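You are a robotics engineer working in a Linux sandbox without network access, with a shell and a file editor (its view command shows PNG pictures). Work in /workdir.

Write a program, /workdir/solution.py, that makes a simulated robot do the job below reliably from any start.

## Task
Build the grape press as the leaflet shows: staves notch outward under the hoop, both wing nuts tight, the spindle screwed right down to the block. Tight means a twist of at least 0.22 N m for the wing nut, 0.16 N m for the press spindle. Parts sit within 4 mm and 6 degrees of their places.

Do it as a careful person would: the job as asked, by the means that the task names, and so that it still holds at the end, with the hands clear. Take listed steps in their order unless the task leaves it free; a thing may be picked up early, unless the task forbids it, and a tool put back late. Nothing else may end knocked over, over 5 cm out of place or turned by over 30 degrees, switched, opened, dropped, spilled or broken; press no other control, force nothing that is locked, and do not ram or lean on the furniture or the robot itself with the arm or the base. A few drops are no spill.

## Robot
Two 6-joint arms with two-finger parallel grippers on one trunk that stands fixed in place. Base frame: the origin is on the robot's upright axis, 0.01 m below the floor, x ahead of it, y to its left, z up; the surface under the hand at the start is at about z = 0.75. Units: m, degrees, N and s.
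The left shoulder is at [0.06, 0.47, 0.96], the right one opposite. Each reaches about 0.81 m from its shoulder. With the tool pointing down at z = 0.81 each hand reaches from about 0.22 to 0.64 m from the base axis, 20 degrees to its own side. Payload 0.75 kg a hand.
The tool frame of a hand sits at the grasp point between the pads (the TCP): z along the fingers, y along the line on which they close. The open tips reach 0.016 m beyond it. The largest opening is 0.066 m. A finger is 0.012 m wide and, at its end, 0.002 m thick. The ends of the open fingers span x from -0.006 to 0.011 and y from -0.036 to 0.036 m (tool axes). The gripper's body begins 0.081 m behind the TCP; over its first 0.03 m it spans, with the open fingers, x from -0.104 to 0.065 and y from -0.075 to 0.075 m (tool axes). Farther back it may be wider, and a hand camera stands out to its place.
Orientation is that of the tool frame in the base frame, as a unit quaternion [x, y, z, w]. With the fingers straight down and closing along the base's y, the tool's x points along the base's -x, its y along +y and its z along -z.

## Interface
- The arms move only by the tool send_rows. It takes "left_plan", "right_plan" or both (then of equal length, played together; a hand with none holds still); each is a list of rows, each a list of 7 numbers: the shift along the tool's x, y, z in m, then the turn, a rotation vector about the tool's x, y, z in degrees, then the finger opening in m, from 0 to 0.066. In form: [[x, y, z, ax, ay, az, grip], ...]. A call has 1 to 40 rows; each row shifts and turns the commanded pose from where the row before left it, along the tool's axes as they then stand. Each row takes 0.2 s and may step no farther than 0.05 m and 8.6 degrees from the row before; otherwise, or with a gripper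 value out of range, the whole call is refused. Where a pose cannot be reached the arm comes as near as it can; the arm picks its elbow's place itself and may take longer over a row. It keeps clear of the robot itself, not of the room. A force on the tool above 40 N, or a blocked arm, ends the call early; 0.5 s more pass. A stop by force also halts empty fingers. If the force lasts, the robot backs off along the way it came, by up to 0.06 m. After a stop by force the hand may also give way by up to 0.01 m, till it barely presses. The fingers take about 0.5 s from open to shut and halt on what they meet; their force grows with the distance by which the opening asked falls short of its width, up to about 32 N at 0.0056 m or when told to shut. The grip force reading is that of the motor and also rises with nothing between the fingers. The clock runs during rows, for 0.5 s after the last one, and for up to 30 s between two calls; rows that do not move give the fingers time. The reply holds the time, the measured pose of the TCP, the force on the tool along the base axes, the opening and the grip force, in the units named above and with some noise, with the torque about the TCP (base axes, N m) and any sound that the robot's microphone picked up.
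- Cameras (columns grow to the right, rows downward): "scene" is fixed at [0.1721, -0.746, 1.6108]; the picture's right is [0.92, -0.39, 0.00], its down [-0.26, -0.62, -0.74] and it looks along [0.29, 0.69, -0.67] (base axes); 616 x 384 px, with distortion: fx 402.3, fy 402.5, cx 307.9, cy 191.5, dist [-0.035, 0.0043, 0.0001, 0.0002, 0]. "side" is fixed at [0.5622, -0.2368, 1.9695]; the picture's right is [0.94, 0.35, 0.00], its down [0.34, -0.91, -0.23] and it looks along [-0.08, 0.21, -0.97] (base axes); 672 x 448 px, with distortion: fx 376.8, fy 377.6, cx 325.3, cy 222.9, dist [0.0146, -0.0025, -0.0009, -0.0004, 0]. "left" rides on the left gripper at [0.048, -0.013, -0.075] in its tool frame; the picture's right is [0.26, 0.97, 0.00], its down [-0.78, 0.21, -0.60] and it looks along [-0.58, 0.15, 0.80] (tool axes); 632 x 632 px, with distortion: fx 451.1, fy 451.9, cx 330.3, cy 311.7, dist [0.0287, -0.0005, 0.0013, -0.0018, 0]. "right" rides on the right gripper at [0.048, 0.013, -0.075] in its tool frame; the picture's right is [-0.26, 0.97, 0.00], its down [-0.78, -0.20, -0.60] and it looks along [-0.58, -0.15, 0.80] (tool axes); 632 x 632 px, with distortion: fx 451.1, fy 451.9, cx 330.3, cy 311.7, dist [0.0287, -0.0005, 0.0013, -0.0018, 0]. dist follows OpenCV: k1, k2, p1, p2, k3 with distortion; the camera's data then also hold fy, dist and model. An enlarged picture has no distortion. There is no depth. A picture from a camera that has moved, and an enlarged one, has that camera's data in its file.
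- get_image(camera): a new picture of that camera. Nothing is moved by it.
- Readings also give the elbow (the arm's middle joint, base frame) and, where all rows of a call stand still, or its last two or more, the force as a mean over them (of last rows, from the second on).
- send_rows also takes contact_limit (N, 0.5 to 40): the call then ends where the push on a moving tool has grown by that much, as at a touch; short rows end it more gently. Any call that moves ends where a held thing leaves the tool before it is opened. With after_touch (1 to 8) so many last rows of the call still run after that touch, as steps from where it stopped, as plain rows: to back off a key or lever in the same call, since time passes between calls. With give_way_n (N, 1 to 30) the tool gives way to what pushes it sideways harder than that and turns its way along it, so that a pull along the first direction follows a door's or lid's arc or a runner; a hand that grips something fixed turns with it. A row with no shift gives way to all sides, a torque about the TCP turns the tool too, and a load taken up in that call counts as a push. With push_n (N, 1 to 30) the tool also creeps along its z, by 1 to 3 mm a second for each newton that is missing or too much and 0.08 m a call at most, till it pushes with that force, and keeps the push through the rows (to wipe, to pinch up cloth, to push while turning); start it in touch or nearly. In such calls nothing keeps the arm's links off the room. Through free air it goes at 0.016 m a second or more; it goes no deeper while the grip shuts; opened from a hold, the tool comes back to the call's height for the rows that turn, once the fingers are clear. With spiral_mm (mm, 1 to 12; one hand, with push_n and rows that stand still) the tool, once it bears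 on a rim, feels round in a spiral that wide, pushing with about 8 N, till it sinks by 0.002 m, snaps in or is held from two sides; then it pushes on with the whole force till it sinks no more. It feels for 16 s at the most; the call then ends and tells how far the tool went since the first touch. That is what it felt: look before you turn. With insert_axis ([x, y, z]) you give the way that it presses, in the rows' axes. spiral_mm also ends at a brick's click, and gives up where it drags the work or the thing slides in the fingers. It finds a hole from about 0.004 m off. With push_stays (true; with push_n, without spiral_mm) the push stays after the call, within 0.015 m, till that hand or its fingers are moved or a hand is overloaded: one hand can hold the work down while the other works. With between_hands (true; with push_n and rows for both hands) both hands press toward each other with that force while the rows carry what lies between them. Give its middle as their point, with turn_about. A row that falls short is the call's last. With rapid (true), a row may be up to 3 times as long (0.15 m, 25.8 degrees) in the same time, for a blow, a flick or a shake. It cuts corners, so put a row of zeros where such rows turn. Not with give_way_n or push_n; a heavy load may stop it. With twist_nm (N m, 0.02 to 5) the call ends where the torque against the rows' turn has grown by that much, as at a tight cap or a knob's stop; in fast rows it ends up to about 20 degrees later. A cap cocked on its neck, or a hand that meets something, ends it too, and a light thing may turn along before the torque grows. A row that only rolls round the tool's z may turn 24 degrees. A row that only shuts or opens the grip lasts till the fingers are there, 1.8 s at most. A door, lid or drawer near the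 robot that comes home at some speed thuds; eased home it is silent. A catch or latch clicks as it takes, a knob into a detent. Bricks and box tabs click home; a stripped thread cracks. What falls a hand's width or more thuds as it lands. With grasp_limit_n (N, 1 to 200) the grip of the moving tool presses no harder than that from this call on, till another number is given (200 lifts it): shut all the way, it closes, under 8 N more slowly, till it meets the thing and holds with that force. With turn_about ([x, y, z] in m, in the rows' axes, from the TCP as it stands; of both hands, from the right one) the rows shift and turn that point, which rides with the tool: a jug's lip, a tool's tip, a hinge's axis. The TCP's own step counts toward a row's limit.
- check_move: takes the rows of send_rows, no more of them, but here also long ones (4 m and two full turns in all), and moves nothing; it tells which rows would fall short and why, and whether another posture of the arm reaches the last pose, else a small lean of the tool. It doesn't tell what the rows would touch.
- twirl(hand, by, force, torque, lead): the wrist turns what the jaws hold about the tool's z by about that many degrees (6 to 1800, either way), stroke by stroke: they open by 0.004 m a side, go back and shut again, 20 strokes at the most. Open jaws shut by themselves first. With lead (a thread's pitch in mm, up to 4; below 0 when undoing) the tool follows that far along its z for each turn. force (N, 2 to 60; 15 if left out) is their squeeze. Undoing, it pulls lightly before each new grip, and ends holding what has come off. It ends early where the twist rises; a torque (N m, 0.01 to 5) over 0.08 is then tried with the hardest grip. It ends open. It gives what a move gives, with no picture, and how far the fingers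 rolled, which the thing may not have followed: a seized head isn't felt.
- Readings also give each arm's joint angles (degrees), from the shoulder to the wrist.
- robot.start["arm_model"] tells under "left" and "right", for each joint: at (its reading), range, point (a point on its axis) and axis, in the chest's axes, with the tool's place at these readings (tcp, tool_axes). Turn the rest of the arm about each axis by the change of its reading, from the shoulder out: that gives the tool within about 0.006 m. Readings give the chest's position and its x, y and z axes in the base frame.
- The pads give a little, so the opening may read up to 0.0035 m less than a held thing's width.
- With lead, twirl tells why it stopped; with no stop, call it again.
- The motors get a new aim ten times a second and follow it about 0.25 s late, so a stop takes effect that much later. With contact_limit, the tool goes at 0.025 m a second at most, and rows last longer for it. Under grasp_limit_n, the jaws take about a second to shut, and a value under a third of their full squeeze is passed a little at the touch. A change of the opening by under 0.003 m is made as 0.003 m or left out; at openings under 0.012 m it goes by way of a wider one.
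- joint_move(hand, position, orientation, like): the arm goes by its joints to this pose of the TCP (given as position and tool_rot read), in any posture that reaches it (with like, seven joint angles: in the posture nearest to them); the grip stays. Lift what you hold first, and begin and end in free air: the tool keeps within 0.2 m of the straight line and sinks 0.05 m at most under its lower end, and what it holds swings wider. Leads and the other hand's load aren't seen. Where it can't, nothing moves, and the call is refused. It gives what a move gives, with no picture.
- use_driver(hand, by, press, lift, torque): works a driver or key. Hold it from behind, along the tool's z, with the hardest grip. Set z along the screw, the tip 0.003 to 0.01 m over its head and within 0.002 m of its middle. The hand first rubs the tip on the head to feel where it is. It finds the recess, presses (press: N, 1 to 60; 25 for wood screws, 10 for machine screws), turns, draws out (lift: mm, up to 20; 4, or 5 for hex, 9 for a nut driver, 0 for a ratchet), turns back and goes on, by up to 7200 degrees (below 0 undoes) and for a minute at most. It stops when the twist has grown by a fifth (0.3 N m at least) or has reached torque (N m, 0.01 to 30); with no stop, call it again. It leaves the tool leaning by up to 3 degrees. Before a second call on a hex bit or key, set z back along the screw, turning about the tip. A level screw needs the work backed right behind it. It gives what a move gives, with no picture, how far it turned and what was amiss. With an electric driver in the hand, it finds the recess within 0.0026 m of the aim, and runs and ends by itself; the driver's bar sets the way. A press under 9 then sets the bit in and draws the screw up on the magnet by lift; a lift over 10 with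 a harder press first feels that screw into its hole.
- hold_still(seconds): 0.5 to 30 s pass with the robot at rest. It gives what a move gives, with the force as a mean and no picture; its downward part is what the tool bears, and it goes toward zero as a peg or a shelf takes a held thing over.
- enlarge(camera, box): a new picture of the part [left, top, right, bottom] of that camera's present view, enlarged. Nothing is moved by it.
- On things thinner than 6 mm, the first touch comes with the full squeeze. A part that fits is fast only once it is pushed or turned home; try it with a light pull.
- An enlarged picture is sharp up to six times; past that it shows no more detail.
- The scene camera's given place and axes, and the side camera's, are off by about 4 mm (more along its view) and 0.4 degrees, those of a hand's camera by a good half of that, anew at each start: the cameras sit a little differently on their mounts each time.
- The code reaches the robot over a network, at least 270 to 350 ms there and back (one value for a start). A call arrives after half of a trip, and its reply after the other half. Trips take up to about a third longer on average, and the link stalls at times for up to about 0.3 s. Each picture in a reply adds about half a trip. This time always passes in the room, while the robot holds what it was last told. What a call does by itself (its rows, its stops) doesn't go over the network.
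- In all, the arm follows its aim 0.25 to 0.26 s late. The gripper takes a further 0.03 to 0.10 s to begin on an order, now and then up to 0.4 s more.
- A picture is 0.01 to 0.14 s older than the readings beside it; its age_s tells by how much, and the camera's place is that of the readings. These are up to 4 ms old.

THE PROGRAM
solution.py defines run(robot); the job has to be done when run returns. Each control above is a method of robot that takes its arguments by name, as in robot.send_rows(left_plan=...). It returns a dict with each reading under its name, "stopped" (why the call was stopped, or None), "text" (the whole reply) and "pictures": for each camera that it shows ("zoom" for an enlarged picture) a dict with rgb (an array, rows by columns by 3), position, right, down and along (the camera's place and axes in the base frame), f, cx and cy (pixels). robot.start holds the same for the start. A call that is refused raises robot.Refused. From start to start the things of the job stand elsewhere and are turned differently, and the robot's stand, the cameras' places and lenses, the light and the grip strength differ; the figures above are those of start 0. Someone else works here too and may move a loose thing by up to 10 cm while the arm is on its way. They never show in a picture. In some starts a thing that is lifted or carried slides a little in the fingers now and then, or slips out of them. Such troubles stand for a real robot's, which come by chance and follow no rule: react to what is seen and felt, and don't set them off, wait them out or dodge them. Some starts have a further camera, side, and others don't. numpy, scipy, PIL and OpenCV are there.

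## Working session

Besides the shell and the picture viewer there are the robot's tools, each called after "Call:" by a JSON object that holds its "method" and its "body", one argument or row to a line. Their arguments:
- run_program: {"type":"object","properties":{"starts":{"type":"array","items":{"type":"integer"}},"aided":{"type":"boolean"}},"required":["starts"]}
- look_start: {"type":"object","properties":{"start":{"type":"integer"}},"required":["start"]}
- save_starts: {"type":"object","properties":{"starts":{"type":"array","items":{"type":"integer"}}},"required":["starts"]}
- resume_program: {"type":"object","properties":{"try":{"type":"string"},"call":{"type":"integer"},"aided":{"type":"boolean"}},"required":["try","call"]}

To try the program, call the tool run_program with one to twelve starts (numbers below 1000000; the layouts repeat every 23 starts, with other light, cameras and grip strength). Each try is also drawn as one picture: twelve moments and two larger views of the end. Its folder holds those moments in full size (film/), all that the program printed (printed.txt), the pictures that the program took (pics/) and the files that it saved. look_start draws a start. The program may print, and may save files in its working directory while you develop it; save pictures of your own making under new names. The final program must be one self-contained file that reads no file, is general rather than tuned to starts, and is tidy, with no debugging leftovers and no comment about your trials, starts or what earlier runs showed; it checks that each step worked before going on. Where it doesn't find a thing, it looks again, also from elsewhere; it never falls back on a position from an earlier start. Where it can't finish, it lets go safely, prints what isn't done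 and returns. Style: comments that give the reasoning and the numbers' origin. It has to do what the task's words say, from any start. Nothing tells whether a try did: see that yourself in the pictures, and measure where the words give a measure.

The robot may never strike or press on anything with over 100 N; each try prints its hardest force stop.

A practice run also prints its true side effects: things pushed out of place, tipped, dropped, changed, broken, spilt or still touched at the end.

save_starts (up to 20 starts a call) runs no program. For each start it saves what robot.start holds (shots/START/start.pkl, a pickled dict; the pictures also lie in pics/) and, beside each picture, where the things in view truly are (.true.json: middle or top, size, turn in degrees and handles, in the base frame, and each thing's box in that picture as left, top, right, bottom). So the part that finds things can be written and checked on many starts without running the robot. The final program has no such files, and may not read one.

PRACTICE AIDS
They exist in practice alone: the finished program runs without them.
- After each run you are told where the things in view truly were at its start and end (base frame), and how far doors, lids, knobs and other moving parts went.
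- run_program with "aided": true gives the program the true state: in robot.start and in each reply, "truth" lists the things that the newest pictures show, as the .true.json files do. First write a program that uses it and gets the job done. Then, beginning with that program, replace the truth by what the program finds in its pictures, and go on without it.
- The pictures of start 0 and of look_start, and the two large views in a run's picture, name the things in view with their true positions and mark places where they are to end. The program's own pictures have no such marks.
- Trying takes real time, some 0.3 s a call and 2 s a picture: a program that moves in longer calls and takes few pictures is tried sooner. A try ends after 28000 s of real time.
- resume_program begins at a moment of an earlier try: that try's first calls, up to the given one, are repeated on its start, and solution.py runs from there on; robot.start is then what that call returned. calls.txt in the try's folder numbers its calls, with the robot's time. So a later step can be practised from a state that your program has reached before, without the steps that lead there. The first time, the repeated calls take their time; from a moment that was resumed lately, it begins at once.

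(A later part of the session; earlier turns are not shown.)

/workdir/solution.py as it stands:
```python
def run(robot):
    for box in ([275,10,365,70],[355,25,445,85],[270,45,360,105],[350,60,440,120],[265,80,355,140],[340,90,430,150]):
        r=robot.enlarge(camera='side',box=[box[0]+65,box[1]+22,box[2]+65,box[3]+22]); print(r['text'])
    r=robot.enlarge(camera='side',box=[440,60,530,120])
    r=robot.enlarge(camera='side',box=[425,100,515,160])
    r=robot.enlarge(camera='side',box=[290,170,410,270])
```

View /tmp/m.png

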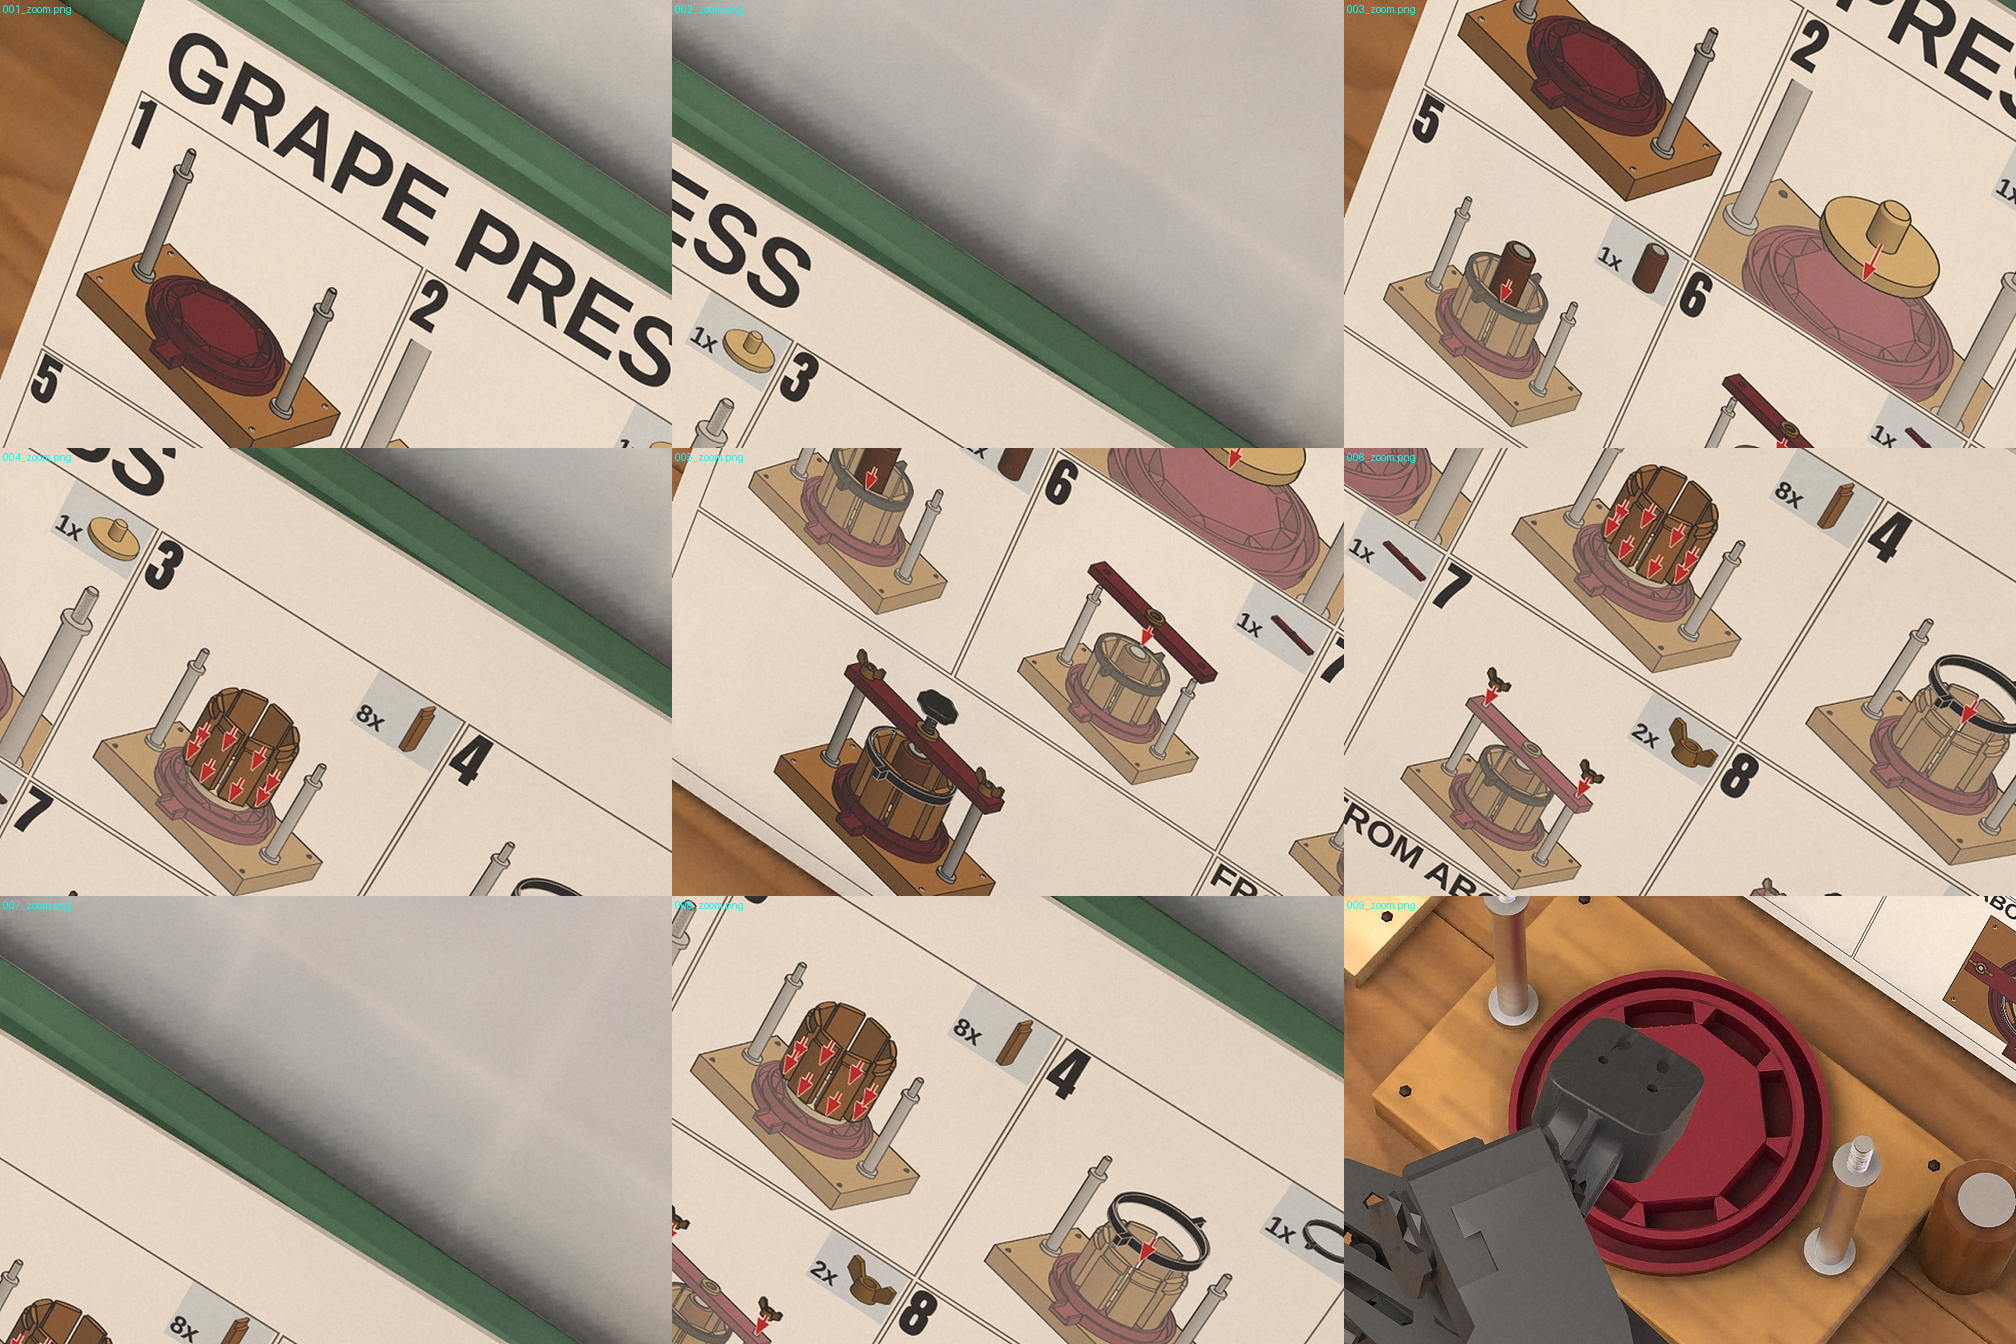

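Call:
{"method": "save_starts", "body": {
  "starts": [100,207,333,512,777,1000,1501,2048,5003,9999,12345,50000,77777,100000,250001,400003,500000,654321,900001,999999]
}}

```text
shots/100: start.pkl, pics/000_scene.true.json, pics/000_right.true.json, pics/000_left.true.json, pics/000_side.true.json
shots/207: start.pkl, pics/000_scene.true.json, pics/000_right.true.json, pics/000_left.true.json, pics/000_side.true.json
shots/333: start.pkl, pics/000_scene.true.json, pics/000_right.true.json, pics/000_left.true.json, pics/000_side.true.json
shots/512: start.pkl, pics/000_scene.true.json, pics/000_right.true.json, pics/000_left.true.json, pics/000_side.true.json
shots/777: start.pkl, pics/000_scene.true.json, pics/000_right.true.json, pics/000_left.true.json, pics/000_side.true.json
shots/1000: start.pkl, pics/000_scene.true.json, pics/000_right.true.json, pics/000_left.true.json, pics/000_side.true.json
shots/1501: start.pkl, pics/000_scene.true.json, pics/000_right.true.json, pics/000_left.true.json, pics/000_side.true.json
shots/2048: start.pkl, pics/000_scene.true.json, pics/000_right.true.json, pics/000_left.true.json, pics/000_side.true.json
shots/5003: start.pkl, pics/000_scene.true.json, pics/000_right.true.json, pics/000_left.true.json, pics/000_side.true.json
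shots/9999: start.pkl, pics/000_scene.true.json, pics/000_right.true.json, pics/000_left.true.json, pics/000_side.true.json
shots/12345: start.pkl, pics/000_scene.true.json, pics/000_right.true.json, pics/000_left.true.json, pics/000_side.true.json
shots/50000: start.pkl, pics/000_scene.true.json, pics/000_right.true.json, pics/000_left.true.json, pics/000_side.true.json
shots/77777: start.pkl, pics/000_scene.true.json, pics/000_right.true.json, pics/000_left.true.json, pics/000_side.true.json
shots/100000: start.pkl, pics/000_scene.true.json, pics/000_right.true.json, pics/000_left.true.json, pics/000_side.true.json
shots/250001: start.pkl, pics/000_scene.true.json, pics/000_right.true.json, pics/000_left.true.json, pics/000_side.true.json
shots/400003: start.pkl, pics/000_scene.true.json, pics/000_right.true.json, pics/000_left.true.json, pics/000_side.true.json
shots/500000: start.pkl, pics/000_scene.true.json, pics/000_right.true.json, pics/000_left.true.json, pics/000_side.true.json
shots/654321: start.pkl, pics/000_scene.true.json, pics/000_right.true.json, pics/000_left.true.json, pics/000_side.true.json
shots/900001: start.pkl, pics/000_scene.true.json, pics/000_right.true.json, pics/000_left.true.json, pics/000_side.true.json
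shots/999999: start.pkl, pics/000_scene.true.json, pics/000_right.true.json, pics/000_left.true.json, pics/000_side.true.json
```

```bash
cd /workdir && cat > /tmp/c.py <<'E'
import json,glob,pickle,os,cv2
import numpy as np
for s in sorted(int(x) for x in os.listdir('shots')):
    d=pickle.load(open(f'shots/{s}/start.pkl','rb'))
    p=d['pictures'].get('side',d['pictures']['scene'])
    rgb=p['rgb'].astype(float)+1
    m=((rgb[...,0]>1.5*rgb[...,1])&(rgb[...,2]>rgb[...,1]*1.05)).astype(np.uint8)
    m=cv2.morphologyEx(m,cv2.MORPH_CLOSE,np.ones((3,3)))
    n,l,st,c=cv2.connectedComponentsWithStats(m)
    out=[]
    for k in np.argsort(-st[1:,4])[:1]+1:
        ray=p['along']+p['right']*(c[k,0]-p['cx'])/p['f']+p['down']*(c[k,1]-p['cy'])/p['f']
        P=p['position']+ray*(0.785-p['position'][2])/ray[2]
        out.append((P[:2].round(3).tolist(),int(st[k,4])))
    L=d['arm_model']['left']['point'][1];R=d['arm_model']['right']['point'][1]
    print(s,s%23,'side' in d['pictures'],L,d['pictures']['left']['f'],d['pictures']['left']['cx'],p['f'],d['pictures']['scene']['f'],out,round(np.hypot(P[0]-L[0],P[1]-L[1]),3),round(np.hypot(P[0]-R[0],P[1]-R[1]),3))
E
python3 /tmp/c.py
```

```text
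0 0 True [0.06, 0.47, 0.0] 451.1 330.3 376.8 402.3 [([0.517, 0.063], 1176)] 0.612 0.702
1 1 True [0.06, 0.47, 0.0] 451.1 330.3 398.2 491.2 [([0.542, -0.031], 1519)] 0.695 0.652
2 2 True [0.06, 0.47, 0.0] 451.1 330.3 393.1 300.1 [([0.552, -0.132], 1465)] 0.777 0.597
3 3 True [0.06, 0.47, 0.0] 451.1 330.3 416.7 455.8 [([0.49, -0.094], 1634)] 0.71 0.571
4 4 True [0.06, 0.47, 0.0] 451.1 330.3 522.1 481.9 [([0.499, 0.011], 3189)] 0.635 0.651
5 5 True [0.06, 0.47, 0.0] 451.1 330.3 518.7 491.2 [([0.49, 0.106], 2764)] 0.564 0.719
6 6 True [0.06, 0.47, 0.0] 451.1 330.3 389.3 361.7 [([0.54, 0.005], 1720)] 0.668 0.675
7 7 True [0.06, 0.47, 0.0] 451.1 330.3 595.4 384.7 [([0.533, 0.018], 2654)] 0.655 0.68
8 8 True [0.06, 0.47, 0.0] 451.1 330.3 610.6 356.9 [([0.511, -0.09], 2763)] 0.719 0.589
9 9 True [0.06, 0.47, 0.0] 451.1 330.3 610.6 320.1 [([0.52, -0.002], 2031)] 0.659 0.656
10 10 True [0.06, 0.47, 0.0] 451.1 330.3 610.6 491.2 [([0.498, 0.035], 2814)] 0.617 0.669
11 11 True [0.06, 0.47, 0.0] 451.1 330.3 510.7 378.2 [([0.56, -0.033], 3807)] 0.709 0.664
12 12 True [0.06, 0.47, 0.0] 451.1 330.3 610.6 392.6 [([0.526, -0.082], 2286)] 0.723 0.606
13 13 True [0.06, 0.47, 0.0] 451.1 330.3 488.5 398.7 [([0.489, -0.023], 3162)] 0.654 0.619
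14 14 True [0.06, 0.47, 0.0] 451.1 330.3 610.6 363.0 [([0.508, -0.057], 3724)] 0.692 0.61
15 15 True [0.06, 0.47, 0.0] 451.1 330.3 565.5 491.2 [([0.56, -0.032], 3049)] 0.708 0.665
16 16 True [0.06, 0.47, 0.0] 451.1 330.3 590.0 339.6 [([0.494, -0.065], 3295)] 0.689 0.593
17 17 True [0.06, 0.47, 0.0] 451.1 330.3 610.6 363.3 [([0.539, 0.022], 1914)] 0.656 0.687
18 18 True [0.06, 0.47, 0.0] 451.1 330.3 609.7 491.2 [([0.552, -0.141], 3890)] 0.785 0.592
19 19 True [0.06, 0.47, 0.0] 451.1 330.3 525.0 491.2 [([0.565, -0.04], 1848)] 0.718 0.663
20 20 True [0.06, 0.47, 0.0] 451.1 330.3 562.3 421.3 [([0.619, -0.022], 3812)] 0.745 0.717
21 21 True [0.06, 0.47, 0.0] 451.1 330.3 536.1 491.2 [([0.516, -0.012], 2779)] 0.664 0.647
22 22 True [0.06, 0.47, 0.0] 451.1 330.3 548.0 361.5 [([0.516, -0.016], 2270)] 0.666 0.643
23 0 True [0.06, 0.47, 0.0] 451.1 330.3 462.8 454.4 [([0.552, 0.001], 2041)] 0.68 0.681
24 1 True [0.06, 0.47, 0.0] 451.1 330.3 595.5 491.2 [([0.535, -0.009], 3253)] 0.675 0.662
25 2 True [0.06, 0.47, 0.0] 451.1 330.3 476.5 338.5 [([0.526, 0.05], 709)] 0.627 0.698
26 3 True [0.06, 0.47, 0.0] 451.1 330.3 610.6 491.2 [([0.495, -0.283], 2093)] 0.869 0.474
27 4 True [0.06, 0.47, 0.0] 451.1 330.3 538.4 423.0 [([0.753, -0.401], 761)] 1.113 0.696
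28 5 True [0.06, 0.47, 0.0] 451.1 330.3 562.7 491.2 [([0.498, 0.097], 3276)] 0.575 0.717
29 6 True [0.06, 0.47, 0.0] 451.1 330.3 370.7 367.1 [([0.537, 0.002], 1708)] 0.668 0.672
30 7 True [0.06, 0.47, 0.0] 451.1 330.3 588.8 473.3 [([0.58, -0.036], 4083)] 0.725 0.677
31 8 True [0.06, 0.47, 0.0] 451.1 330.3 387.2 491.2 [([0.537, -0.061], 783)] 0.714 0.629
32 9 True [0.06, 0.47, 0.0] 451.1 330.3 610.6 491.2 [([0.52, -0.017], 2656)] 0.67 0.646
33 10 True [0.06, 0.47, 0.0] 451.1 330.3 610.6 353.9 [([0.505, 0.041], 2781)] 0.618 0.678
34 11 True [0.06, 0.47, 0.0] 451.1 330.3 480.1 381.9 [([0.566, -0.028], 2459)] 0.71 0.672
35 12 True [0.06, 0.47, 0.0] 451.1 330.3 610.6 460.5 [([0.542, -0.082], 2241)] 0.733 0.619
36 13 True [0.06, 0.47, 0.0] 451.1 330.3 542.9 419.5 [([0.51, 0.013], 1837)] 0.641 0.66
37 14 True [0.06, 0.47, 0.0] 451.1 330.3 610.6 349.1 [([0.51, -0.039], 2510)] 0.679 0.623
38 15 True [0.06, 0.47, 0.0] 451.1 330.3 610.6 395.5 [([0.561, -0.035], 3466)] 0.711 0.663
39 16 True [0.06, 0.47, 0.0] 451.1 330.3 589.3 486.7 [([0.512, -0.086], 2579)] 0.716 0.593
100 8 True [0.06, 0.47, 0.0] 451.1 330.3 324.4 491.2 [([0.503, -0.093], 1307)] 0.716 0.582
207 0 True [0.06, 0.47, 0.0] 451.1 330.3 480.1 390.5 [([0.5, 0.041], 2119)] 0.614 0.674
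333 11 True [0.06, 0.47, 0.0] 451.1 330.3 414.5 365.7 [([0.567, -0.029], 1837)] 0.712 0.672
512 6 True [0.06, 0.47, 0.0] 451.1 330.3 583.2 491.2 [([0.478, -0.534], 854)] 1.087 0.423
777 18 True [0.06, 0.47, 0.0] 451.1 330.3 521.0 350.8 [([0.555, -0.041], 1890)] 0.711 0.655
1000 11 True [0.06, 0.47, 0.0] 451.1 330.3 610.6 389.0 [([0.567, -0.04], 2533)] 0.719 0.665
1501 6 True [0.06, 0.47, 0.0] 451.1 330.3 610.6 491.2 [([0.533, 0.002], 2733)] 0.666 0.669
2048 1 True [0.06, 0.47, 0.0] 451.1 330.3 405.2 397.4 [([0.542, -0.024], 1701)] 0.69 0.657
5003 12 True [0.06, 0.47, 0.0] 451.1 330.3 549.1 488.4 [([0.625, -0.415], 637)] 1.05 0.568
9999 17 True [0.06, 0.47, 0.0] 451.1 330.3 447.8 461.9 [([0.535, 0.025], 2340)] 0.651 0.687
12345 17 True [0.06, 0.47, 0.0] 451.1 330.3 370.6 366.0 [([0.548, 0.03], 1186)] 0.657 0.699
50000 21 True [0.06, 0.47, 0.0] 451.1 330.3 462.6 491.2 [([0.513, -0.07], 1423)] 0.705 0.604
77777 14 True [0.06, 0.47, 0.0] 451.1 330.3 527.7 393.6 [([0.51, -0.05], 2736)] 0.688 0.616
100000 19 True [0.06, 0.47, 0.0] 451.1 330.3 610.6 390.5 [([0.567, -0.028], 755)] 0.711 0.672
250001 14 True [0.06, 0.47, 0.0] 451.1 330.3 449.6 421.9 [([0.511, -0.055], 2278)] 0.692 0.613
400003 10 True [0.06, 0.47, 0.0] 451.1 330.3 601.0 408.0 [([0.499, 0.035], 2746)] 0.618 0.669
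500000 3 True [0.06, 0.47, 0.0] 451.1 330.3 610.6 371.7 [([0.696, -0.434], 631)] 1.105 0.637
654321 17 True [0.06, 0.47, 0.0] 451.1 330.3 530.6 378.8 [([0.539, 0.027], 2485)] 0.653 0.69
900001 11 True [0.06, 0.47, 0.0] 451.1 330.3 479.9 491.2 [([0.577, -0.04], 2501)] 0.726 0.673
999999 5 True [0.06, 0.47, 0.0] 451.1 330.3 610.6 491.2 [([0.516, 0.09], 703)] 0.594 0.723
```

```bash
cd /workdir && cat > dev/base0.py <<'E'
import numpy as np, pickle, time, os
from scipy.spatial.transform import Rotation as Rot
def T(R=np.eye(3),p=(0,0,0)):
    M=np.eye(4);M[:3,:3]=R;M[:3,3]=p;return M
def tool(p,head,tilt,flip=False):
    R=Rot.from_euler('z',head,degrees=True).as_matrix()@Rot.from_euler('y',-tilt,degrees=True).as_matrix()@np.diag([-1.,1,-1])
    if flip: R=R@np.diag([-1.,-1,1])
    return T(R,p)
LOG=[]
class Rec:
    def __init__(s,robot): s.r=robot; s.last=dict(robot.start); s.n=0; LOG.append(('start',{},{k:v for k,v in robot.start.items() if k!='pictures'},0))
    def __getattr__(s,n):
        def f(**k):
            r=getattr(s.r,n)(**k); s.n+=1
            s.last.update(r)
            q=dict(r); q['pictures']={c:{a:b for a,b in p.items() if a!='rgb'} for c,p in r['pictures'].items()}
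            LOG.append((n,k,q,s.n)); return r
        return f
    def pose(s,h): return T(Rot.from_quat(s.last[h+'_tool_rot']).as_matrix(),s.last[h+'_position'])
def rows(A,B,g,step=0.03,ang=7):
    rv=Rot.from_matrix(A[:3,:3].T@B[:3,:3]).as_rotvec()
    d=B[:3,3]-A[:3,3]
    n=max(1,int(np.ceil(max(np.linalg.norm(d)/step,np.degrees(np.linalg.norm(rv))/ang))))
    out=[]
    for i in range(n):
        R=A[:3,:3]@Rot.from_rotvec(rv*i/n).as_matrix()
        out.append([float(x) for x in [*(R.T@d/n),*np.degrees(rv/n),g]])
    return out
def err(A,B):
    return np.r_[(B[:3,3]-A[:3,3])*1000,np.degrees(Rot.from_matrix(B[:3,:3]@A[:3,:3].T).as_rotvec())].round(1)
E
cat dev/base0.py > solution.py; cat >> solution.py <<'E'
def run(robot):
    np.set_printoptions(suppress=True,linewidth=200)
    r=Rec(robot); t0=time.time()
    cmd={h:r.pose(h) for h in('left','right')}
    def show(h,tag):
        print(tag,err(cmd[h],r.pose(h)),r.last[h+'_contact_force'],r.last[h+'_torque'],r.last[h+'_joint angles'],r.last['clock'],round(time.time()-t0,1),r.last['stopped'])
    def go(h,B,g=0.066,tag='go',**k):
        q=r.send_rows(**{h+'_plan':rows(cmd[h],B,g,**k)}); cmd[h]=B; show(h,tag)
        for a in q:
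            if 'reach' in a: print(a,q[a])
    def jm(h,B):
        q=r.joint_move(hand=h,position=B[:3,3].tolist(),orientation=Rot.from_matrix(B[:3,:3]).as_quat().tolist()); cmd[h]=B; show(h,'jm'); return q
    h='right'
    for i in range(3): go(h,cmd[h],tag='zero')
    print(jm(h,tool([0.40,-0.2,0.95],30,20))['text'])
    for i in range(3): go(h,cmd[h],tag='zero')
    for ax in range(3):
        for d in [2]*5+[-2]*10+[2]*5:
            B=cmd[h].copy();B[ax,3]+=d/1000; go(h,B,tag=f'ax{ax} {d}')
    go(h,tool([0.5,-0.05,1.0],45,45))
    for i in range(3): go(h,cmd[h],tag='zero')
    r.hold_still(seconds=3); show(h,'hold')
    for ax in range(3):
        for d in [2]*5+[-2]*10+[2]*5:
            B=cmd[h].copy();B[ax,3]+=d/1000; go(h,B,tag=f'ax{ax} {d}')
    q=r.get_image(camera='right'); print(q.keys(),q['pictures']['right'].keys(),q['truth'])
    pickle.dump(LOG,open('log.pkl','wb'))
E
```

```text
(no output)
```

Call:
{"method": "run_program", "body": {
  "starts": [0],
  "aided": true
}}

```text
start 0: the program ran to its end; ended at 151 s after 133 calls; force stops 0; side effects: none; picture: runs/007_start0/film.png
truly, at the start (base frame, m): oak stave middle [0.621, 0.494, 0.797], turned -146.0 degrees; oak stave middle [0.477, 0.391, 0.797], turned 177.0 degrees; oak stave middle [0.474, 0.326, 0.797], turned 177.0 degrees; oak stave middle [0.386, 0.227, 0.797], turned 55.0 degrees; oak stave middle [0.746, 0.49, 0.797], turned 73.0 degrees; oak stave middle [0.567, 0.386, 0.797], turned 177.0 degrees; oak stave middle [0.563, 0.321, 0.797], turned 177.0 degrees; oak stave middle [0.668, 0.208, 0.797], turned 56.0 degrees; iron hoop middle [0.693, 0.353, 0.757], turned -82.0 degrees; pressing plate middle [0.325, -0.058, 0.77], turned -65.0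 degrees; pressing block middle [0.529, -0.184, 0.792], turned -65.0 degrees; press beam middle [0.641, -0.332, 0.761], turned -85.0 degrees; wing nut middle [0.303, -0.242, 0.761], turned 141.0 degrees; wing nut middle [0.401, -0.303, 0.761], turned 139.0 degrees; press spindle middle [0.505, -0.289, 0.767], turned -140.0 degrees
truly, at the end (base frame, m): oak stave middle [0.621, 0.494, 0.797], turned -146.0 degrees; oak stave middle [0.477, 0.391, 0.797], turned 177.0 degrees; oak stave middle [0.474, 0.326, 0.797], turned 177.0 degrees; oak stave middle [0.386, 0.227, 0.797], turned 55.0 degrees; oak stave middle [0.746, 0.49, 0.797], turned 73.0 degrees; oak stave middle [0.567, 0.386, 0.797], turned 177.0 degrees; oak stave middle [0.563, 0.321, 0.797], turned 177.0 degrees; oak stave middle [0.668, 0.208, 0.797], turned 56.0 degrees; iron hoop middle [0.693, 0.353, 0.757], turned -82.0 degrees; pressing plate middle [0.325, -0.058, 0.77], turned -65.0 degrees; pressing block middle [0.529, -0.184, 0.792], turned -65.0 degrees; press beam middle [0.641, -0.332, 0.761], turned -85.0 degrees; wing nut middle [0.303, -0.242, 0.761], turned 141.0 degrees; wing nut middle [0.401, -0.303, 0.761], turned 139.0 degrees; press spindle middle [0.505, -0.289, 0.767], turned -140.0 degrees; leaflet middle [0.804, 0.033, 0.882], turned -89.0 degrees
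-0.01] [43.1, 25.0, 0.0, 80.8, 2.7, 31.4, -3.5] 150.3 89.2 None
dict_keys(['stopped', 'text', 'taken', 'truth', 'pictures']) dict_keys(['position', 'right', 'down', 'along', 'f', 'cx', 'cy', 'fy', 'dist', 'model', 'age_s', 'rgb']) [{'name': 'oak stave', 'centre': [0.621, 0.494, 0.797], 'size': [0.014, 0.035, 0.095], 'yaw': -146.0, 'tilt': 0, 'foot_top_z': [0.75, 0.845]}, {'name': 'oak stave', 'centre': [0.477, 0.391, 0.797], 'size': [0.014, 0.035, 0.095], 'yaw': 177.0, 'tilt': 0, 'foot_top_z': [0.75, 0.845]}, {'name': 'oak stave', 'centre': [0.474, 0.326, 0.797], 'size': [0.014, 0.035, 0.095], 'yaw': 177.0, 'tilt': 0, 'foot_top_z': [0.75, 0.845]}, {'name': 'oak stave', 'centre': [0.386, 0.227, 0.797], 'size': [0.014, 0.035, 0.095], 'yaw': 55.0, 'tilt': 0, 'foot_top_z': [0.75, 0.845]}, {'name': 'oak stave', 'centre': [0.746, 0.49, 0.797], 'size': [0.014, 0.035, 0.095], 'yaw': 73.0, 'tilt': 0, 'foot_top_z': [0.75, 0.845]}, {'name': 'oak stave', 'centre': [0.567, 0.386, 0.797], 'size': [0.014, 0.035, 0.095], 'yaw': 177.0, 'tilt': 0, 'foot_top_z': [0.75, 0.845]}, {'name': 'oak stave', 'centre': [0.563, 0.321, 0.797], 'size': [0.014, 0.035, 0.095], 'yaw': 177.0, 'tilt': 0, 'foot_top_z': [0.75, 0.845]}, {'name': 'oak stave', 'centre': [0.668, 0.208, 0.797], 'size': [0.014, 0.035, 0.095], 'yaw': 56.0, 'tilt': 0, 'foot_top_z': [0.75, 0.845]}, {'name': 'iron hoop', 'centre': [0.693, 0.353, 0.757], 'size': [0.125, 0.166, 0.014], 'yaw': -82.0, 'tilt': 0, 'foot_top_z': [0.75, 0.764]}, {'name': 'pressing plate', 'centre': [0.325, -0.058, 0.77], 'size': [0.09, 0.09, 0.041], 'yaw': -65.0, 'tilt': 0, 'foot_top_z': [0.75, 0.791]}, {'name': 'pressing block', 'centre': [0.529, -0.184, 0.792], 'size': [0.046, 0.046, 0.085], 'yaw': -65.0, 'tilt': 0, 'foot_top_z': [0.75, 0.835]}, {'name': 'press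 beam', 'centre': [0.641, -0.332, 0.761], 'size': [0.25, 0.036, 0.022], 'yaw': -85.0, 'tilt': 0, 'foot_top_z': [0.75, 0.772]}, {'name': 'wing nut', 'centre': [0.303, -0.242, 0.761], 'size': [0.042, 0.021, 0.023], 'yaw': 141.0, 'tilt': 0, 'foot_top_z': [0.75, 0.773]}, {'name': 'wing nut', 'centre': [0.401, -0.303, 0.761], 'size': [0.042, 0.021, 0.023], 'yaw': 139.0, 'tilt': 0, 'foot_top_z': [0.75, 0.773]}, {'name': 'press spindle', 'centre': [0.505, -0.289, 0.767], 'size': [0.052, 0.052, 0.083], 'yaw': -140.0, 'tilt': 74, 'foot_top_z': [0.725, 0.808]}, {'name': 'leaflet', 'centre': [0.804, 0.033, 0.882], 'size': [0.42, 0.193, 0.265], 'yaw': -89.0, 'tilt': 0, 'foot_top_z': [0.75, 1.015]}]
```

```bash
cd /workdir && cut -c1-190 runs/007_start0/printed.txt | grep -v -e ^left_ -e ^chest -e elbow | sed -e 's/  */ /g' -e 's/ None//' | awk 'NR<=82' | sed -E 's/\[[^]]*,[^]]*,[^]]*\] (\[[^]]*\]) [0-9.]+ [0-9.]+$/\1/'
```

```text
zero [-0.1 0. 0.1 0. 0.1 -0. ] [6.3, 13.0, 8.1] [62.5, 31.0, 0.0, 47.1, 0.1, 102.8, 62.5]
zero [-0.1 0. 0.1 0. 0.1 -0. ] [5.5, 13.9, 7.8] [62.5, 31.0, 0.0, 47.1, 0.1, 102.8, 62.5]
zero [-0.1 0. 0.1 0. 0.1 -0. ] [6.8, 13.1, 8.3] [62.5, 31.0, 0.0, 47.1, 0.1, 102.8, 62.5]
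jm [ -1.6 1.1 -15.5 -1.5 1.9 0.1] [12.8, 12.7, 0.4] [40.3, 8.0, 0.0, 106.4, -4.6, 48.4, 12.6]
clock: 5.4
right_position: [0.3984, -0.1989, 0.9345]
right_tool_rot: [-0.257, 0.954, 0.037, 0.149]
right_contact_force: [12.8, 12.7, 0.4]
right_torque: [-0.23, 0.37, -0.11]
right_finger_gap: 0.0661
right_gripper_force: 0.1
right_joint angles: [40.3, 8.0, 0.0, 106.4, -4.6, 48.4, 12.6]
zero [ -1.8 0.9 -15.7 -1.5 1.9 0.1] [13.3, 12.0, 0.7] [40.3, 7.9, 0.0, 106.5, -4.6, 48.3, 12.6]
zero [ -1.8 0.9 -15.7 -1.5 1.9 0.1] [12.1, 11.6, 0.7] [40.3, 7.9, 0.0, 106.5, -4.6, 48.3, 12.6]
zero [ -1.8 0.8 -15.7 -1.5 1.9 0.1] [12.8, 11.1, 0.6] [40.3, 7.9, 0.0, 106.5, -4.6, 48.3, 12.6]
ax0 2 [ -2.6 -0.5 -15.4 -1.6 1.7 0.2] [8.9, 9.4, 0.5] [40.0, 7.9, 0.0, 106.5, -4.6, 48.2, 12.3]
ax0 2 [ -3. -2.3 -15.5 -1.5 1.6 0.2] [-1.2, 0.0, -4.6] [39.7, 7.9, 0.0, 106.5, -4.6, 48.2, 11.9]
ax0 2 [ -4.7 -2.6 -15.8 -1.5 1.6 0.2] [-3.8, -1.4, -3.9] [39.6, 7.9, 0.0, 106.5, -4.5, 48.2, 11.8]
ax0 2 [ -4.7 -3.3 -14.3 -1.4 1.5 0.2] [-7.9, -4.5, -5.2] [39.3, 7.9, 0.0, 106.3, -4.4, 48.2, 11.4]
ax0 2 [ -3.8 -2.7 -11.5 -1.2 1.1 0.2] [-9.7, -6.8, -4.5] [39.2, 7.9, 0.0, 105.8, -4.3, 48.2, 11.2]
ax0 -2 [ -1.7 -2.8 -11.5 -1. 1.1 0.1] [-3.5, -3.2, -3.5] [39.1, 7.9, 0.0, 105.8, -4.3, 48.2, 11.2]
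ax0 -2 [ -0.4 -1.8 -11.3 -1. 1.1 0.1] [6.1, 2.7, 1.6] [39.3, 7.9, 0.0, 105.8, -4.3, 48.2, 11.5]
ax0 -2 [ 0.3 -0.7 -11.6 -1.2 1.2 0.1] [10.6, 7.0, 3.5] [39.5, 7.9, 0.0, 105.9, -4.4, 48.2, 11.8]
ax0 -2 [ 0.7 -0.1 -12.8 -1.2 1.4 0.1] [11.9, 8.1, 1.7] [39.8, 7.9, 0.0, 106.1, -4.5, 48.2, 12.1]
ax0 -2 [ 0. -1.4 -16. -1.6 1.7 0.2] [13.0, 9.7, 0.6] [39.9, 7.9, 0.0, 106.6, -4.6, 48.1, 12.2]
ax0 -2 [ -0.1 -1.4 -16.6 -1.6 1.7 0.2] [15.2, 10.7, 1.2] [40.1, 7.7, 0.0, 107.0, -4.7, 48.0, 12.5]
ax0 -2 [ 1.2 -1. -15.7 -1.6 1.7 0.2] [13.6, 10.9, -0.2] [40.2, 7.6, 0.0, 107.0, -4.7, 48.0, 12.6]
ax0 -2 [ 1.1 -1.1 -15.9 -1.6 1.7 0.2] [13.7, 10.1, 1.0] [40.4, 7.3, 0.0, 107.4, -4.8, 48.0, 12.9]
ax0 -2 [ 2.2 -0.2 -15. -1.5 1.6 0.1] [13.5, 9.1, -0.7] [40.6, 7.2, 0.0, 107.5, -4.9, 48.0, 13.1]
ax0 -2 [ 0.8 -1.7 -16.3 -1.5 1.7 -0. ] [13.7, 9.9, -0.3] [40.8, 6.8, 0.0, 108.3, -5.0, 47.7, 13.5]
ax0 2 [ -1.5 -1.4 -16.3 -1.5 1.7 -0.1] [4.4, 5.1, -3.6] [40.8, 6.8, 0.0, 108.3, -5.0, 47.7, 13.6]
ax0 2 [ -3.3 -1.6 -16.3 -1.5 1.7 0.1] [0.1, 1.3, -5.1] [40.8, 6.8, 0.0, 108.3, -5.0, 47.7, 13.5]
ax0 2 [ -4.5 -3. -16.5 -1.7 1.7 0.1] [-5.3, -2.9, -6.2] [40.6, 6.8, 0.0, 108.3, -5.0, 47.7, 13.2]
ax0 2 [ -5. -2. -14.6 -1.4 1.5 0.1] [-7.0, -4.3, -6.1] [40.6, 6.8, 0.0, 108.0, -4.9, 47.7, 13.1]
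ax0 2 [ -4.8 -1.6 -12.7 -1.2 1.2 0.1] [-8.2, -6.0, -5.9] [40.4, 6.8, 0.0, 107.6, -4.9, 47.7, 12.8]
ax1 2 [ -3.5 -3.2 -11.1 -1. 1. 0.1] [-8.2, -6.8, -5.5] [40.3, 6.8, 0.0, 107.4, -4.8, 47.8, 12.7]
ax1 2 [-3.1 -4. -9.7 -0.9 0.9 0. ] [-8.1, -9.6, -4.7] [40.4, 6.8, 0.0, 107.1, -4.8, 47.9, 12.9]
ax1 2 [-3.4 -3.6 -8.1 -0.7 1. -0.1] [-8.2, -9.1, -4.9] [40.6, 6.8, 0.0, 106.8, -4.9, 48.1, 13.3]
ax1 2 [-3.2 -4.1 -6.5 -0.6 0.7 -0.1] [-10.2, -10.7, -4.2] [40.8, 6.8, 0.0, 106.5, -4.9, 48.1, 13.5]
ax1 2 [-2.6 -4.8 -6.7 -0.6 0.7 -0.1] [-11.1, -10.9, -2.6] [40.9, 7.0, 0.0, 106.3, -5.0, 48.1, 13.6]
ax1 -2 [-2.6 -2.8 -6.7 -0.6 0.7 -0.1] [-5.9, -5.8, -2.0] [40.9, 7.0, 0.0, 106.3, -5.0, 48.1, 13.6]
ax1 -2 [-2.2 -1.3 -6.7 -0.7 0.6 0.1] [-6.5, -5.2, -1.7] [40.8, 7.0, 0.0, 106.3, -5.0, 48.1, 13.4]
ax1 -2 [-1.3 -0.7 -6.7 -0.7 0.6 0.1] [0.5, 1.7, 1.2] [40.6, 7.0, 0.0, 106.3, -4.9, 48.1, 13.1]
ax1 -2 [-0.8 0.9 -6.7 -0.7 0.6 0.1] [2.7, 4.2, 2.6] [40.5, 7.0, 0.0, 106.3, -4.9, 48.1, 12.9]
ax1 -2 [-0.3 1.4 -7.3 -0.7 0.7 0.1] [7.5, 6.5, 3.2] [40.3, 7.0, 0.0, 106.4, -4.8, 48.2, 12.7]
ax1 -2 [-0.9 0.9 -9.5 -1. 1. 0.1] [9.3, 8.5, 3.2] [40.0, 7.0, 0.0, 106.8, -4.7, 48.2, 12.4]
ax1 -2 [ -1. 1.3 -10.5 -1.2 1.2 0.1] [9.3, 10.1, 1.9] [39.9, 7.0, 0.0, 106.9, -4.6, 48.2, 12.2]
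ax1 -2 [ -1. 1.2 -12. -1.3 1.3 0.1] [10.9, 10.7, 2.8] [39.6, 7.0, 0.0, 107.2, -4.5, 48.1, 11.9]
ax1 -2 [ -0.9 1.3 -13.8 -1.4 1.5 0.1] [10.4, 10.0, 0.1] [39.4, 7.0, 0.0, 107.5, -4.4, 47.9, 11.7]
ax1 -2 [ -1.3 1.2 -15.1 -1.5 1.6 0.1] [12.5, 13.1, 0.3] [39.1, 6.9, 0.0, 107.9, -4.3, 47.8, 11.3]
ax1 2 [ -1.3 -1.2 -15. -1.5 1.6 0.1] [12.4, 8.9, -1.7] [39.1, 6.8, 0.0, 107.9, -4.3, 47.8, 11.3]
ax1 2 [ -1.6 -2.8 -15. -1.4 1.7 -0. ] [6.8, 3.2, -2.6] [39.1, 6.8, 0.0, 107.9, -4.3, 47.8, 11.5]
ax1 2 [ -3. -3.1 -14.9 -1.4 1.6 -0. ] [4.5, 1.9, -3.6] [39.5, 6.8, 0.0, 107.9, -4.4, 47.8, 11.9]
ax1 2 [ -3.7 -4.4 -15. -1.4 1.6 -0. ] [-4.6, -5.5, -6.3] [39.6, 6.8, 0.0, 107.9, -4.4, 47.8, 12.0]
ax1 2 [ -3.2 -4. -13.4 -1.1 1.4 -0. ] [-6.6, -6.4, -5.8] [39.9, 6.8, 0.0, 107.6, -4.5, 47.8, 12.3]
ax2 2 [ -2.7 -3.8 -14. -1.2 1.4 -0. ] [-4.8, -5.1, -6.3] [39.9, 6.8, 0.0, 107.4, -4.5, 48.0, 12.3]
ax2 2 [ -2.2 -3.5 -14.7 -1.2 1.4 -0. ] [-5.7, -7.2, -7.0] [39.9, 6.8, 0.0, 107.1, -4.5, 48.3, 12.3]
ax2 2 [ -2.2 -3.5 -15.4 -1.4 1.5 -0. ] [-3.6, -4.5, -7.7] [39.9, 6.8, 0.0, 106.8, -4.5, 48.8, 12.3]
ax2 2 [ -2.3 -3.7 -16.9 -1.5 1.6 -0. ] [-3.6, -4.2, -8.9] [39.9, 6.8, 0.0, 106.7, -4.5, 49.1, 12.3]
ax2 2 [ -2.2 -3.3 -17.5 -1.5 1.6 -0.2] [-3.9, -4.0, -8.6] [39.9, 6.8, 0.0, 106.4, -4.5, 49.4, 12.3]
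ax2 -2 [ -2.2 -3.3 -15.5 -1.5 1.6 -0. ] [-0.9, -0.7, -5.5] [39.9, 6.8, 0.0, 106.4, -4.5, 49.4, 12.3]
ax2 -2 [ -2.1 -3.2 -13.5 -1.5 1.6 -0. ] [2.1, 2.4, 0.0] [39.9, 6.8, 0.0, 106.4, -4.5, 49.4, 12.3]
ax2 -2 [ -1.1 -2.7 -11.3 -1.2 1.3 -0. ] [4.1, 2.5, 0.0] [39.9, 6.8, 0.0, 106.4, -4.5, 49.0, 12.3]
ax2 -2 [-0.2 -1.9 -8.8 -1. 1.1 0. ] [3.3, 1.9, 0.0] [39.9, 6.8, 0.0, 106.4, -4.5, 48.7, 12.3]
ax2 -2 [ 0.4 -1. -6.9 -0.7 1. 0. ] [7.7, 4.9, 4.2] [39.9, 6.8, 0.0, 106.5, -4.5, 48.3, 12.3]
ax2 -2 [-0.4 -1.3 -6.2 -0.9 0.9 0. ] [8.0, 4.8, 4.5] [39.9, 6.8, 0.0, 106.8, -4.6, 48.0, 12.4]
ax2 -2 [-0.7 -1.2 -5.4 -0.7 0.8 0. ] [5.8, 4.2, 4.4] [40.0, 6.8, 0.0, 107.0, -4.6, 47.6, 12.4]
ax2 -2 [ 0.2 -0.7 -3.1 -0.5 0.5 0.1] [3.4, 3.7, 5.9] [40.0, 6.8, 0.0, 107.1, -4.6, 47.3, 12.4]
ax2 -2 [ 0.4 -0.2 -2. -0.3 0.4 0.1] [3.9, 3.1, 7.0] [40.0, 6.8, 0.0, 107.3, -4.7, 46.8, 12.4]
ax2 -2 [ 0.3 -0.3 -1. -0.2 0.2 0.1] [2.2, 2.9, 7.5] [40.0, 6.8, 0.0, 107.5, -4.7, 46.4, 12.4]
ax2 2 [ 0.2 -0.3 -3.1 -0.2 0.2 0.1] [2.4, 1.6, 5.1] [40.0, 6.8, 0.0, 107.5, -4.7, 46.4, 12.4]
ax2 2 [-0.6 -1. -5.5 -0.5 0.5 0.1] [-3.8, -4.7, -1.8] [40.0, 6.8, 0.0, 107.5, -4.7, 46.8, 12.4]
ax2 2 [-0.9 -1.4 -7.6 -0.5 0.7 0.1] [-2.9, -4.0, -2.8] [40.0, 6.8, 0.0, 107.5, -4.7, 46.9, 12.5]
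ax2 2 [ -1.7 -2.1 -10. -0.9 0.9 0. ] [-3.0, -4.0, -4.2] [40.0, 6.8, 0.0, 107.5, -4.7, 47.2, 12.5]
ax2 2 [ -2.3 -2.9 -12.4 -1. 1.1 0. ] [-6.0, -5.2, -5.7] [40.0, 6.8, 0.0, 107.5, -4.7, 47.6, 12.5]
go [ -2.9 -8.4 -11.6 -1.1 1.3 -0.3] [-13.7, -12.0, -0.9] [42.8, 23.4, 0.0, 81.6, 2.5, 31.8, -3.5]
zero [ -2.2 -7.5 -11.5 -1. 1.3 -0.3] [-13.5, -12.7, -1.0] [42.8, 23.6, 0.0, 81.4, 2.7, 31.7, -3.6]
zero [ -2.2 -7.5 -11.5 -1. 1.3 -0.3] [-14.0, -14.2, -2.7] [42.8, 23.6, 0.0, 81.4, 2.7, 31.7, -3.6]
zero [ -2.2 -7.5 -11.5 -1. 1.3 -0.3] [-14.7, -13.2, -1.1] [42.8, 23.6, 0.0, 81.4, 2.7, 31.7, -3.6]
hold [ -2.2 -7.5 -11.5 -1. 1.3 -0.3] [-13.6, -12.3, -1.2] [42.8, 23.6, 0.0, 81.4, 2.7, 31.7, -3.6]
ax0 2 [ -2.3 -5.3 -11.5 -0.8 1.1 -0.2] [-14.3, -12.9, -3.2] [42.8, 24.1, 0.0, 80.7, 2.9, 31.7, -3.8]
ax0 2 [ -2.5 -3.3 -11.3 -0.7 0.9 -0.1] [-16.6, -12.8, -3.4] [42.8, 24.5, 0.0, 80.1, 3.1, 31.7, -4.1]
```

```bash
cd /workdir && cat >> dev/base0.py <<'E'
SH={'left':np.array([0.06,0.47,0.96]),'right':np.array([0.06,-0.47,0.96])}
def reach(h,B): return np.linalg.norm(B[:3,3]-0.1997*B[:3,2]-SH[h])
def proj(p,X):
    d=np.asarray(X)-p['position'];z=d@p['along']
    return np.array([p['cx']+p['f']*(d@p['right'])/z,p['cy']+p['f']*(d@p['down'])/z])
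def zoom(r,start,cam,X,k=6):
    p=start['pictures'][cam];H,W=p['rgb'].shape[:2]
    u=proj(p,X);w=W/k/2;h=H/k/2
    u=np.clip(u,[w,h],[W-w,H-h])
    return r.enlarge(camera=cam,box=[int(u[0]-w),int(u[1]-h),int(u[0]+w),int(u[1]+h)])
E
cat dev/base0.py > solution.py; cat >> solution.py <<'E'
def run(robot):
    np.set_printoptions(suppress=True,linewidth=200)
    r=Rec(robot); t0=time.time(); print('t0',t0)
    cmd={h:r.pose(h) for h in('left','right')}
    def go(h,B,g=0.066,tag='go',**k):
        q=r.send_rows(**{h+'_plan':rows(cmd[h],B,g,**k)}); cmd[h]=B; LOG[-1][2]['cmd']=B
        for a in q:
            if 'reach' in a: print(a,q[a])
    def jm(h,B):
        q=r.joint_move(hand=h,position=B[:3,3].tolist(),orientation=Rot.from_matrix(B[:3,:3]).as_quat().tolist()); cmd[h]=B;LOG[-1][2]['cmd']=B
    tr=robot.start['truth']
    jm('left',tool([0.25,0.72,1.05],50,0)); jm('right',tool([0.25,-0.72,1.05],-50,0))
    r.get_image(camera='scene'); p=r.get_image(camera='side')['pictures']['side']
    import cv2
    rgb=p['rgb'].astype(float)+1
    m=((rgb[...,0]>1.5*rgb[...,1])&(rgb[...,2]>rgb[...,1]*1.05)).astype(np.uint8)
    n,l,st,c=cv2.connectedComponentsWithStats(cv2.morphologyEx(m,cv2.MORPH_CLOSE,np.ones((3,3))))
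    k=np.argmax(st[1:,4])+1
    ray=p['along']+p['right']*(c[k,0]-p['cx'])/p['f']+p['down']*(c[k,1]-p['cy'])/p['f']
    C=p['position']+ray*(0.785-p['position'][2])/ray[2]
    for cam in('side','scene'):
        zoom(r,robot.start,cam,C+[0,0,.05],3.5);zoom(r,robot.start,cam,C,6)
        ns=0
        for t in tr:
            ns+=t['name']=='oak stave'
            if t['name']!='oak stave' or ns<4: zoom(r,robot.start,cam,t['centre'],6)
    for x in(0.35,0.65):
        for y in(-0.4,0,0.4): zoom(r,robot.start,'side',[x,y,0.75],2.7)
    rng=np.random.default_rng(0)
    for h,s in(('left',-1),('right',1)):
        jm(h,tool([0.35,-s*0.2,1.04],s*40,10))
        n=0
        while n<22:
            head=s*45+rng.uniform(-45,45);tilt=rng.uniform(0,65);flip=n>=11
            if not flip: tilt*=.6
            B=tool([0,0,0],head,tilt,flip)
            al=B[:3,:3]@np.array([-.25,-0.15*s,.96]); cp=B[:3,:3]@np.array([.048,.013*s,-.075])
            z=rng.uniform(0.985,1.06)
            cam=C+[*rng.uniform(-.03,.03,2),0]-al*(z+cp[2]-C[2])/-al[2]
            B[:3,3]=cam-cp
            if reach(h,B)>0.595 or reach(h,B)<0.3: continue
            if n==11:
                go(h,tool([0.35,-s*0.2,1.04],s*40,10)); go(h,tool([0.35,-s*0.2,1.04],s*40+90,0));
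            if n>=11: jm(h,B)
            else: go(h,B)
            r.get_image(camera=h)
            if n%4==0: zoom(r,robot.start,'side',B[:3,3]-0.05*B[:3,2],3.5);zoom(r,robot.start,'scene',B[:3,3]-0.05*B[:3,2],3)
            n+=1
        jm(h,tool([0.35,-s*0.2,1.04],s*40,10))
        jm(h,tool([0.25,-s*0.72,1.05],-s*50,0))
    print('t1',time.time())
    pickle.dump(LOG,open('log.pkl','wb'))
E
```

```text
(no output)
```

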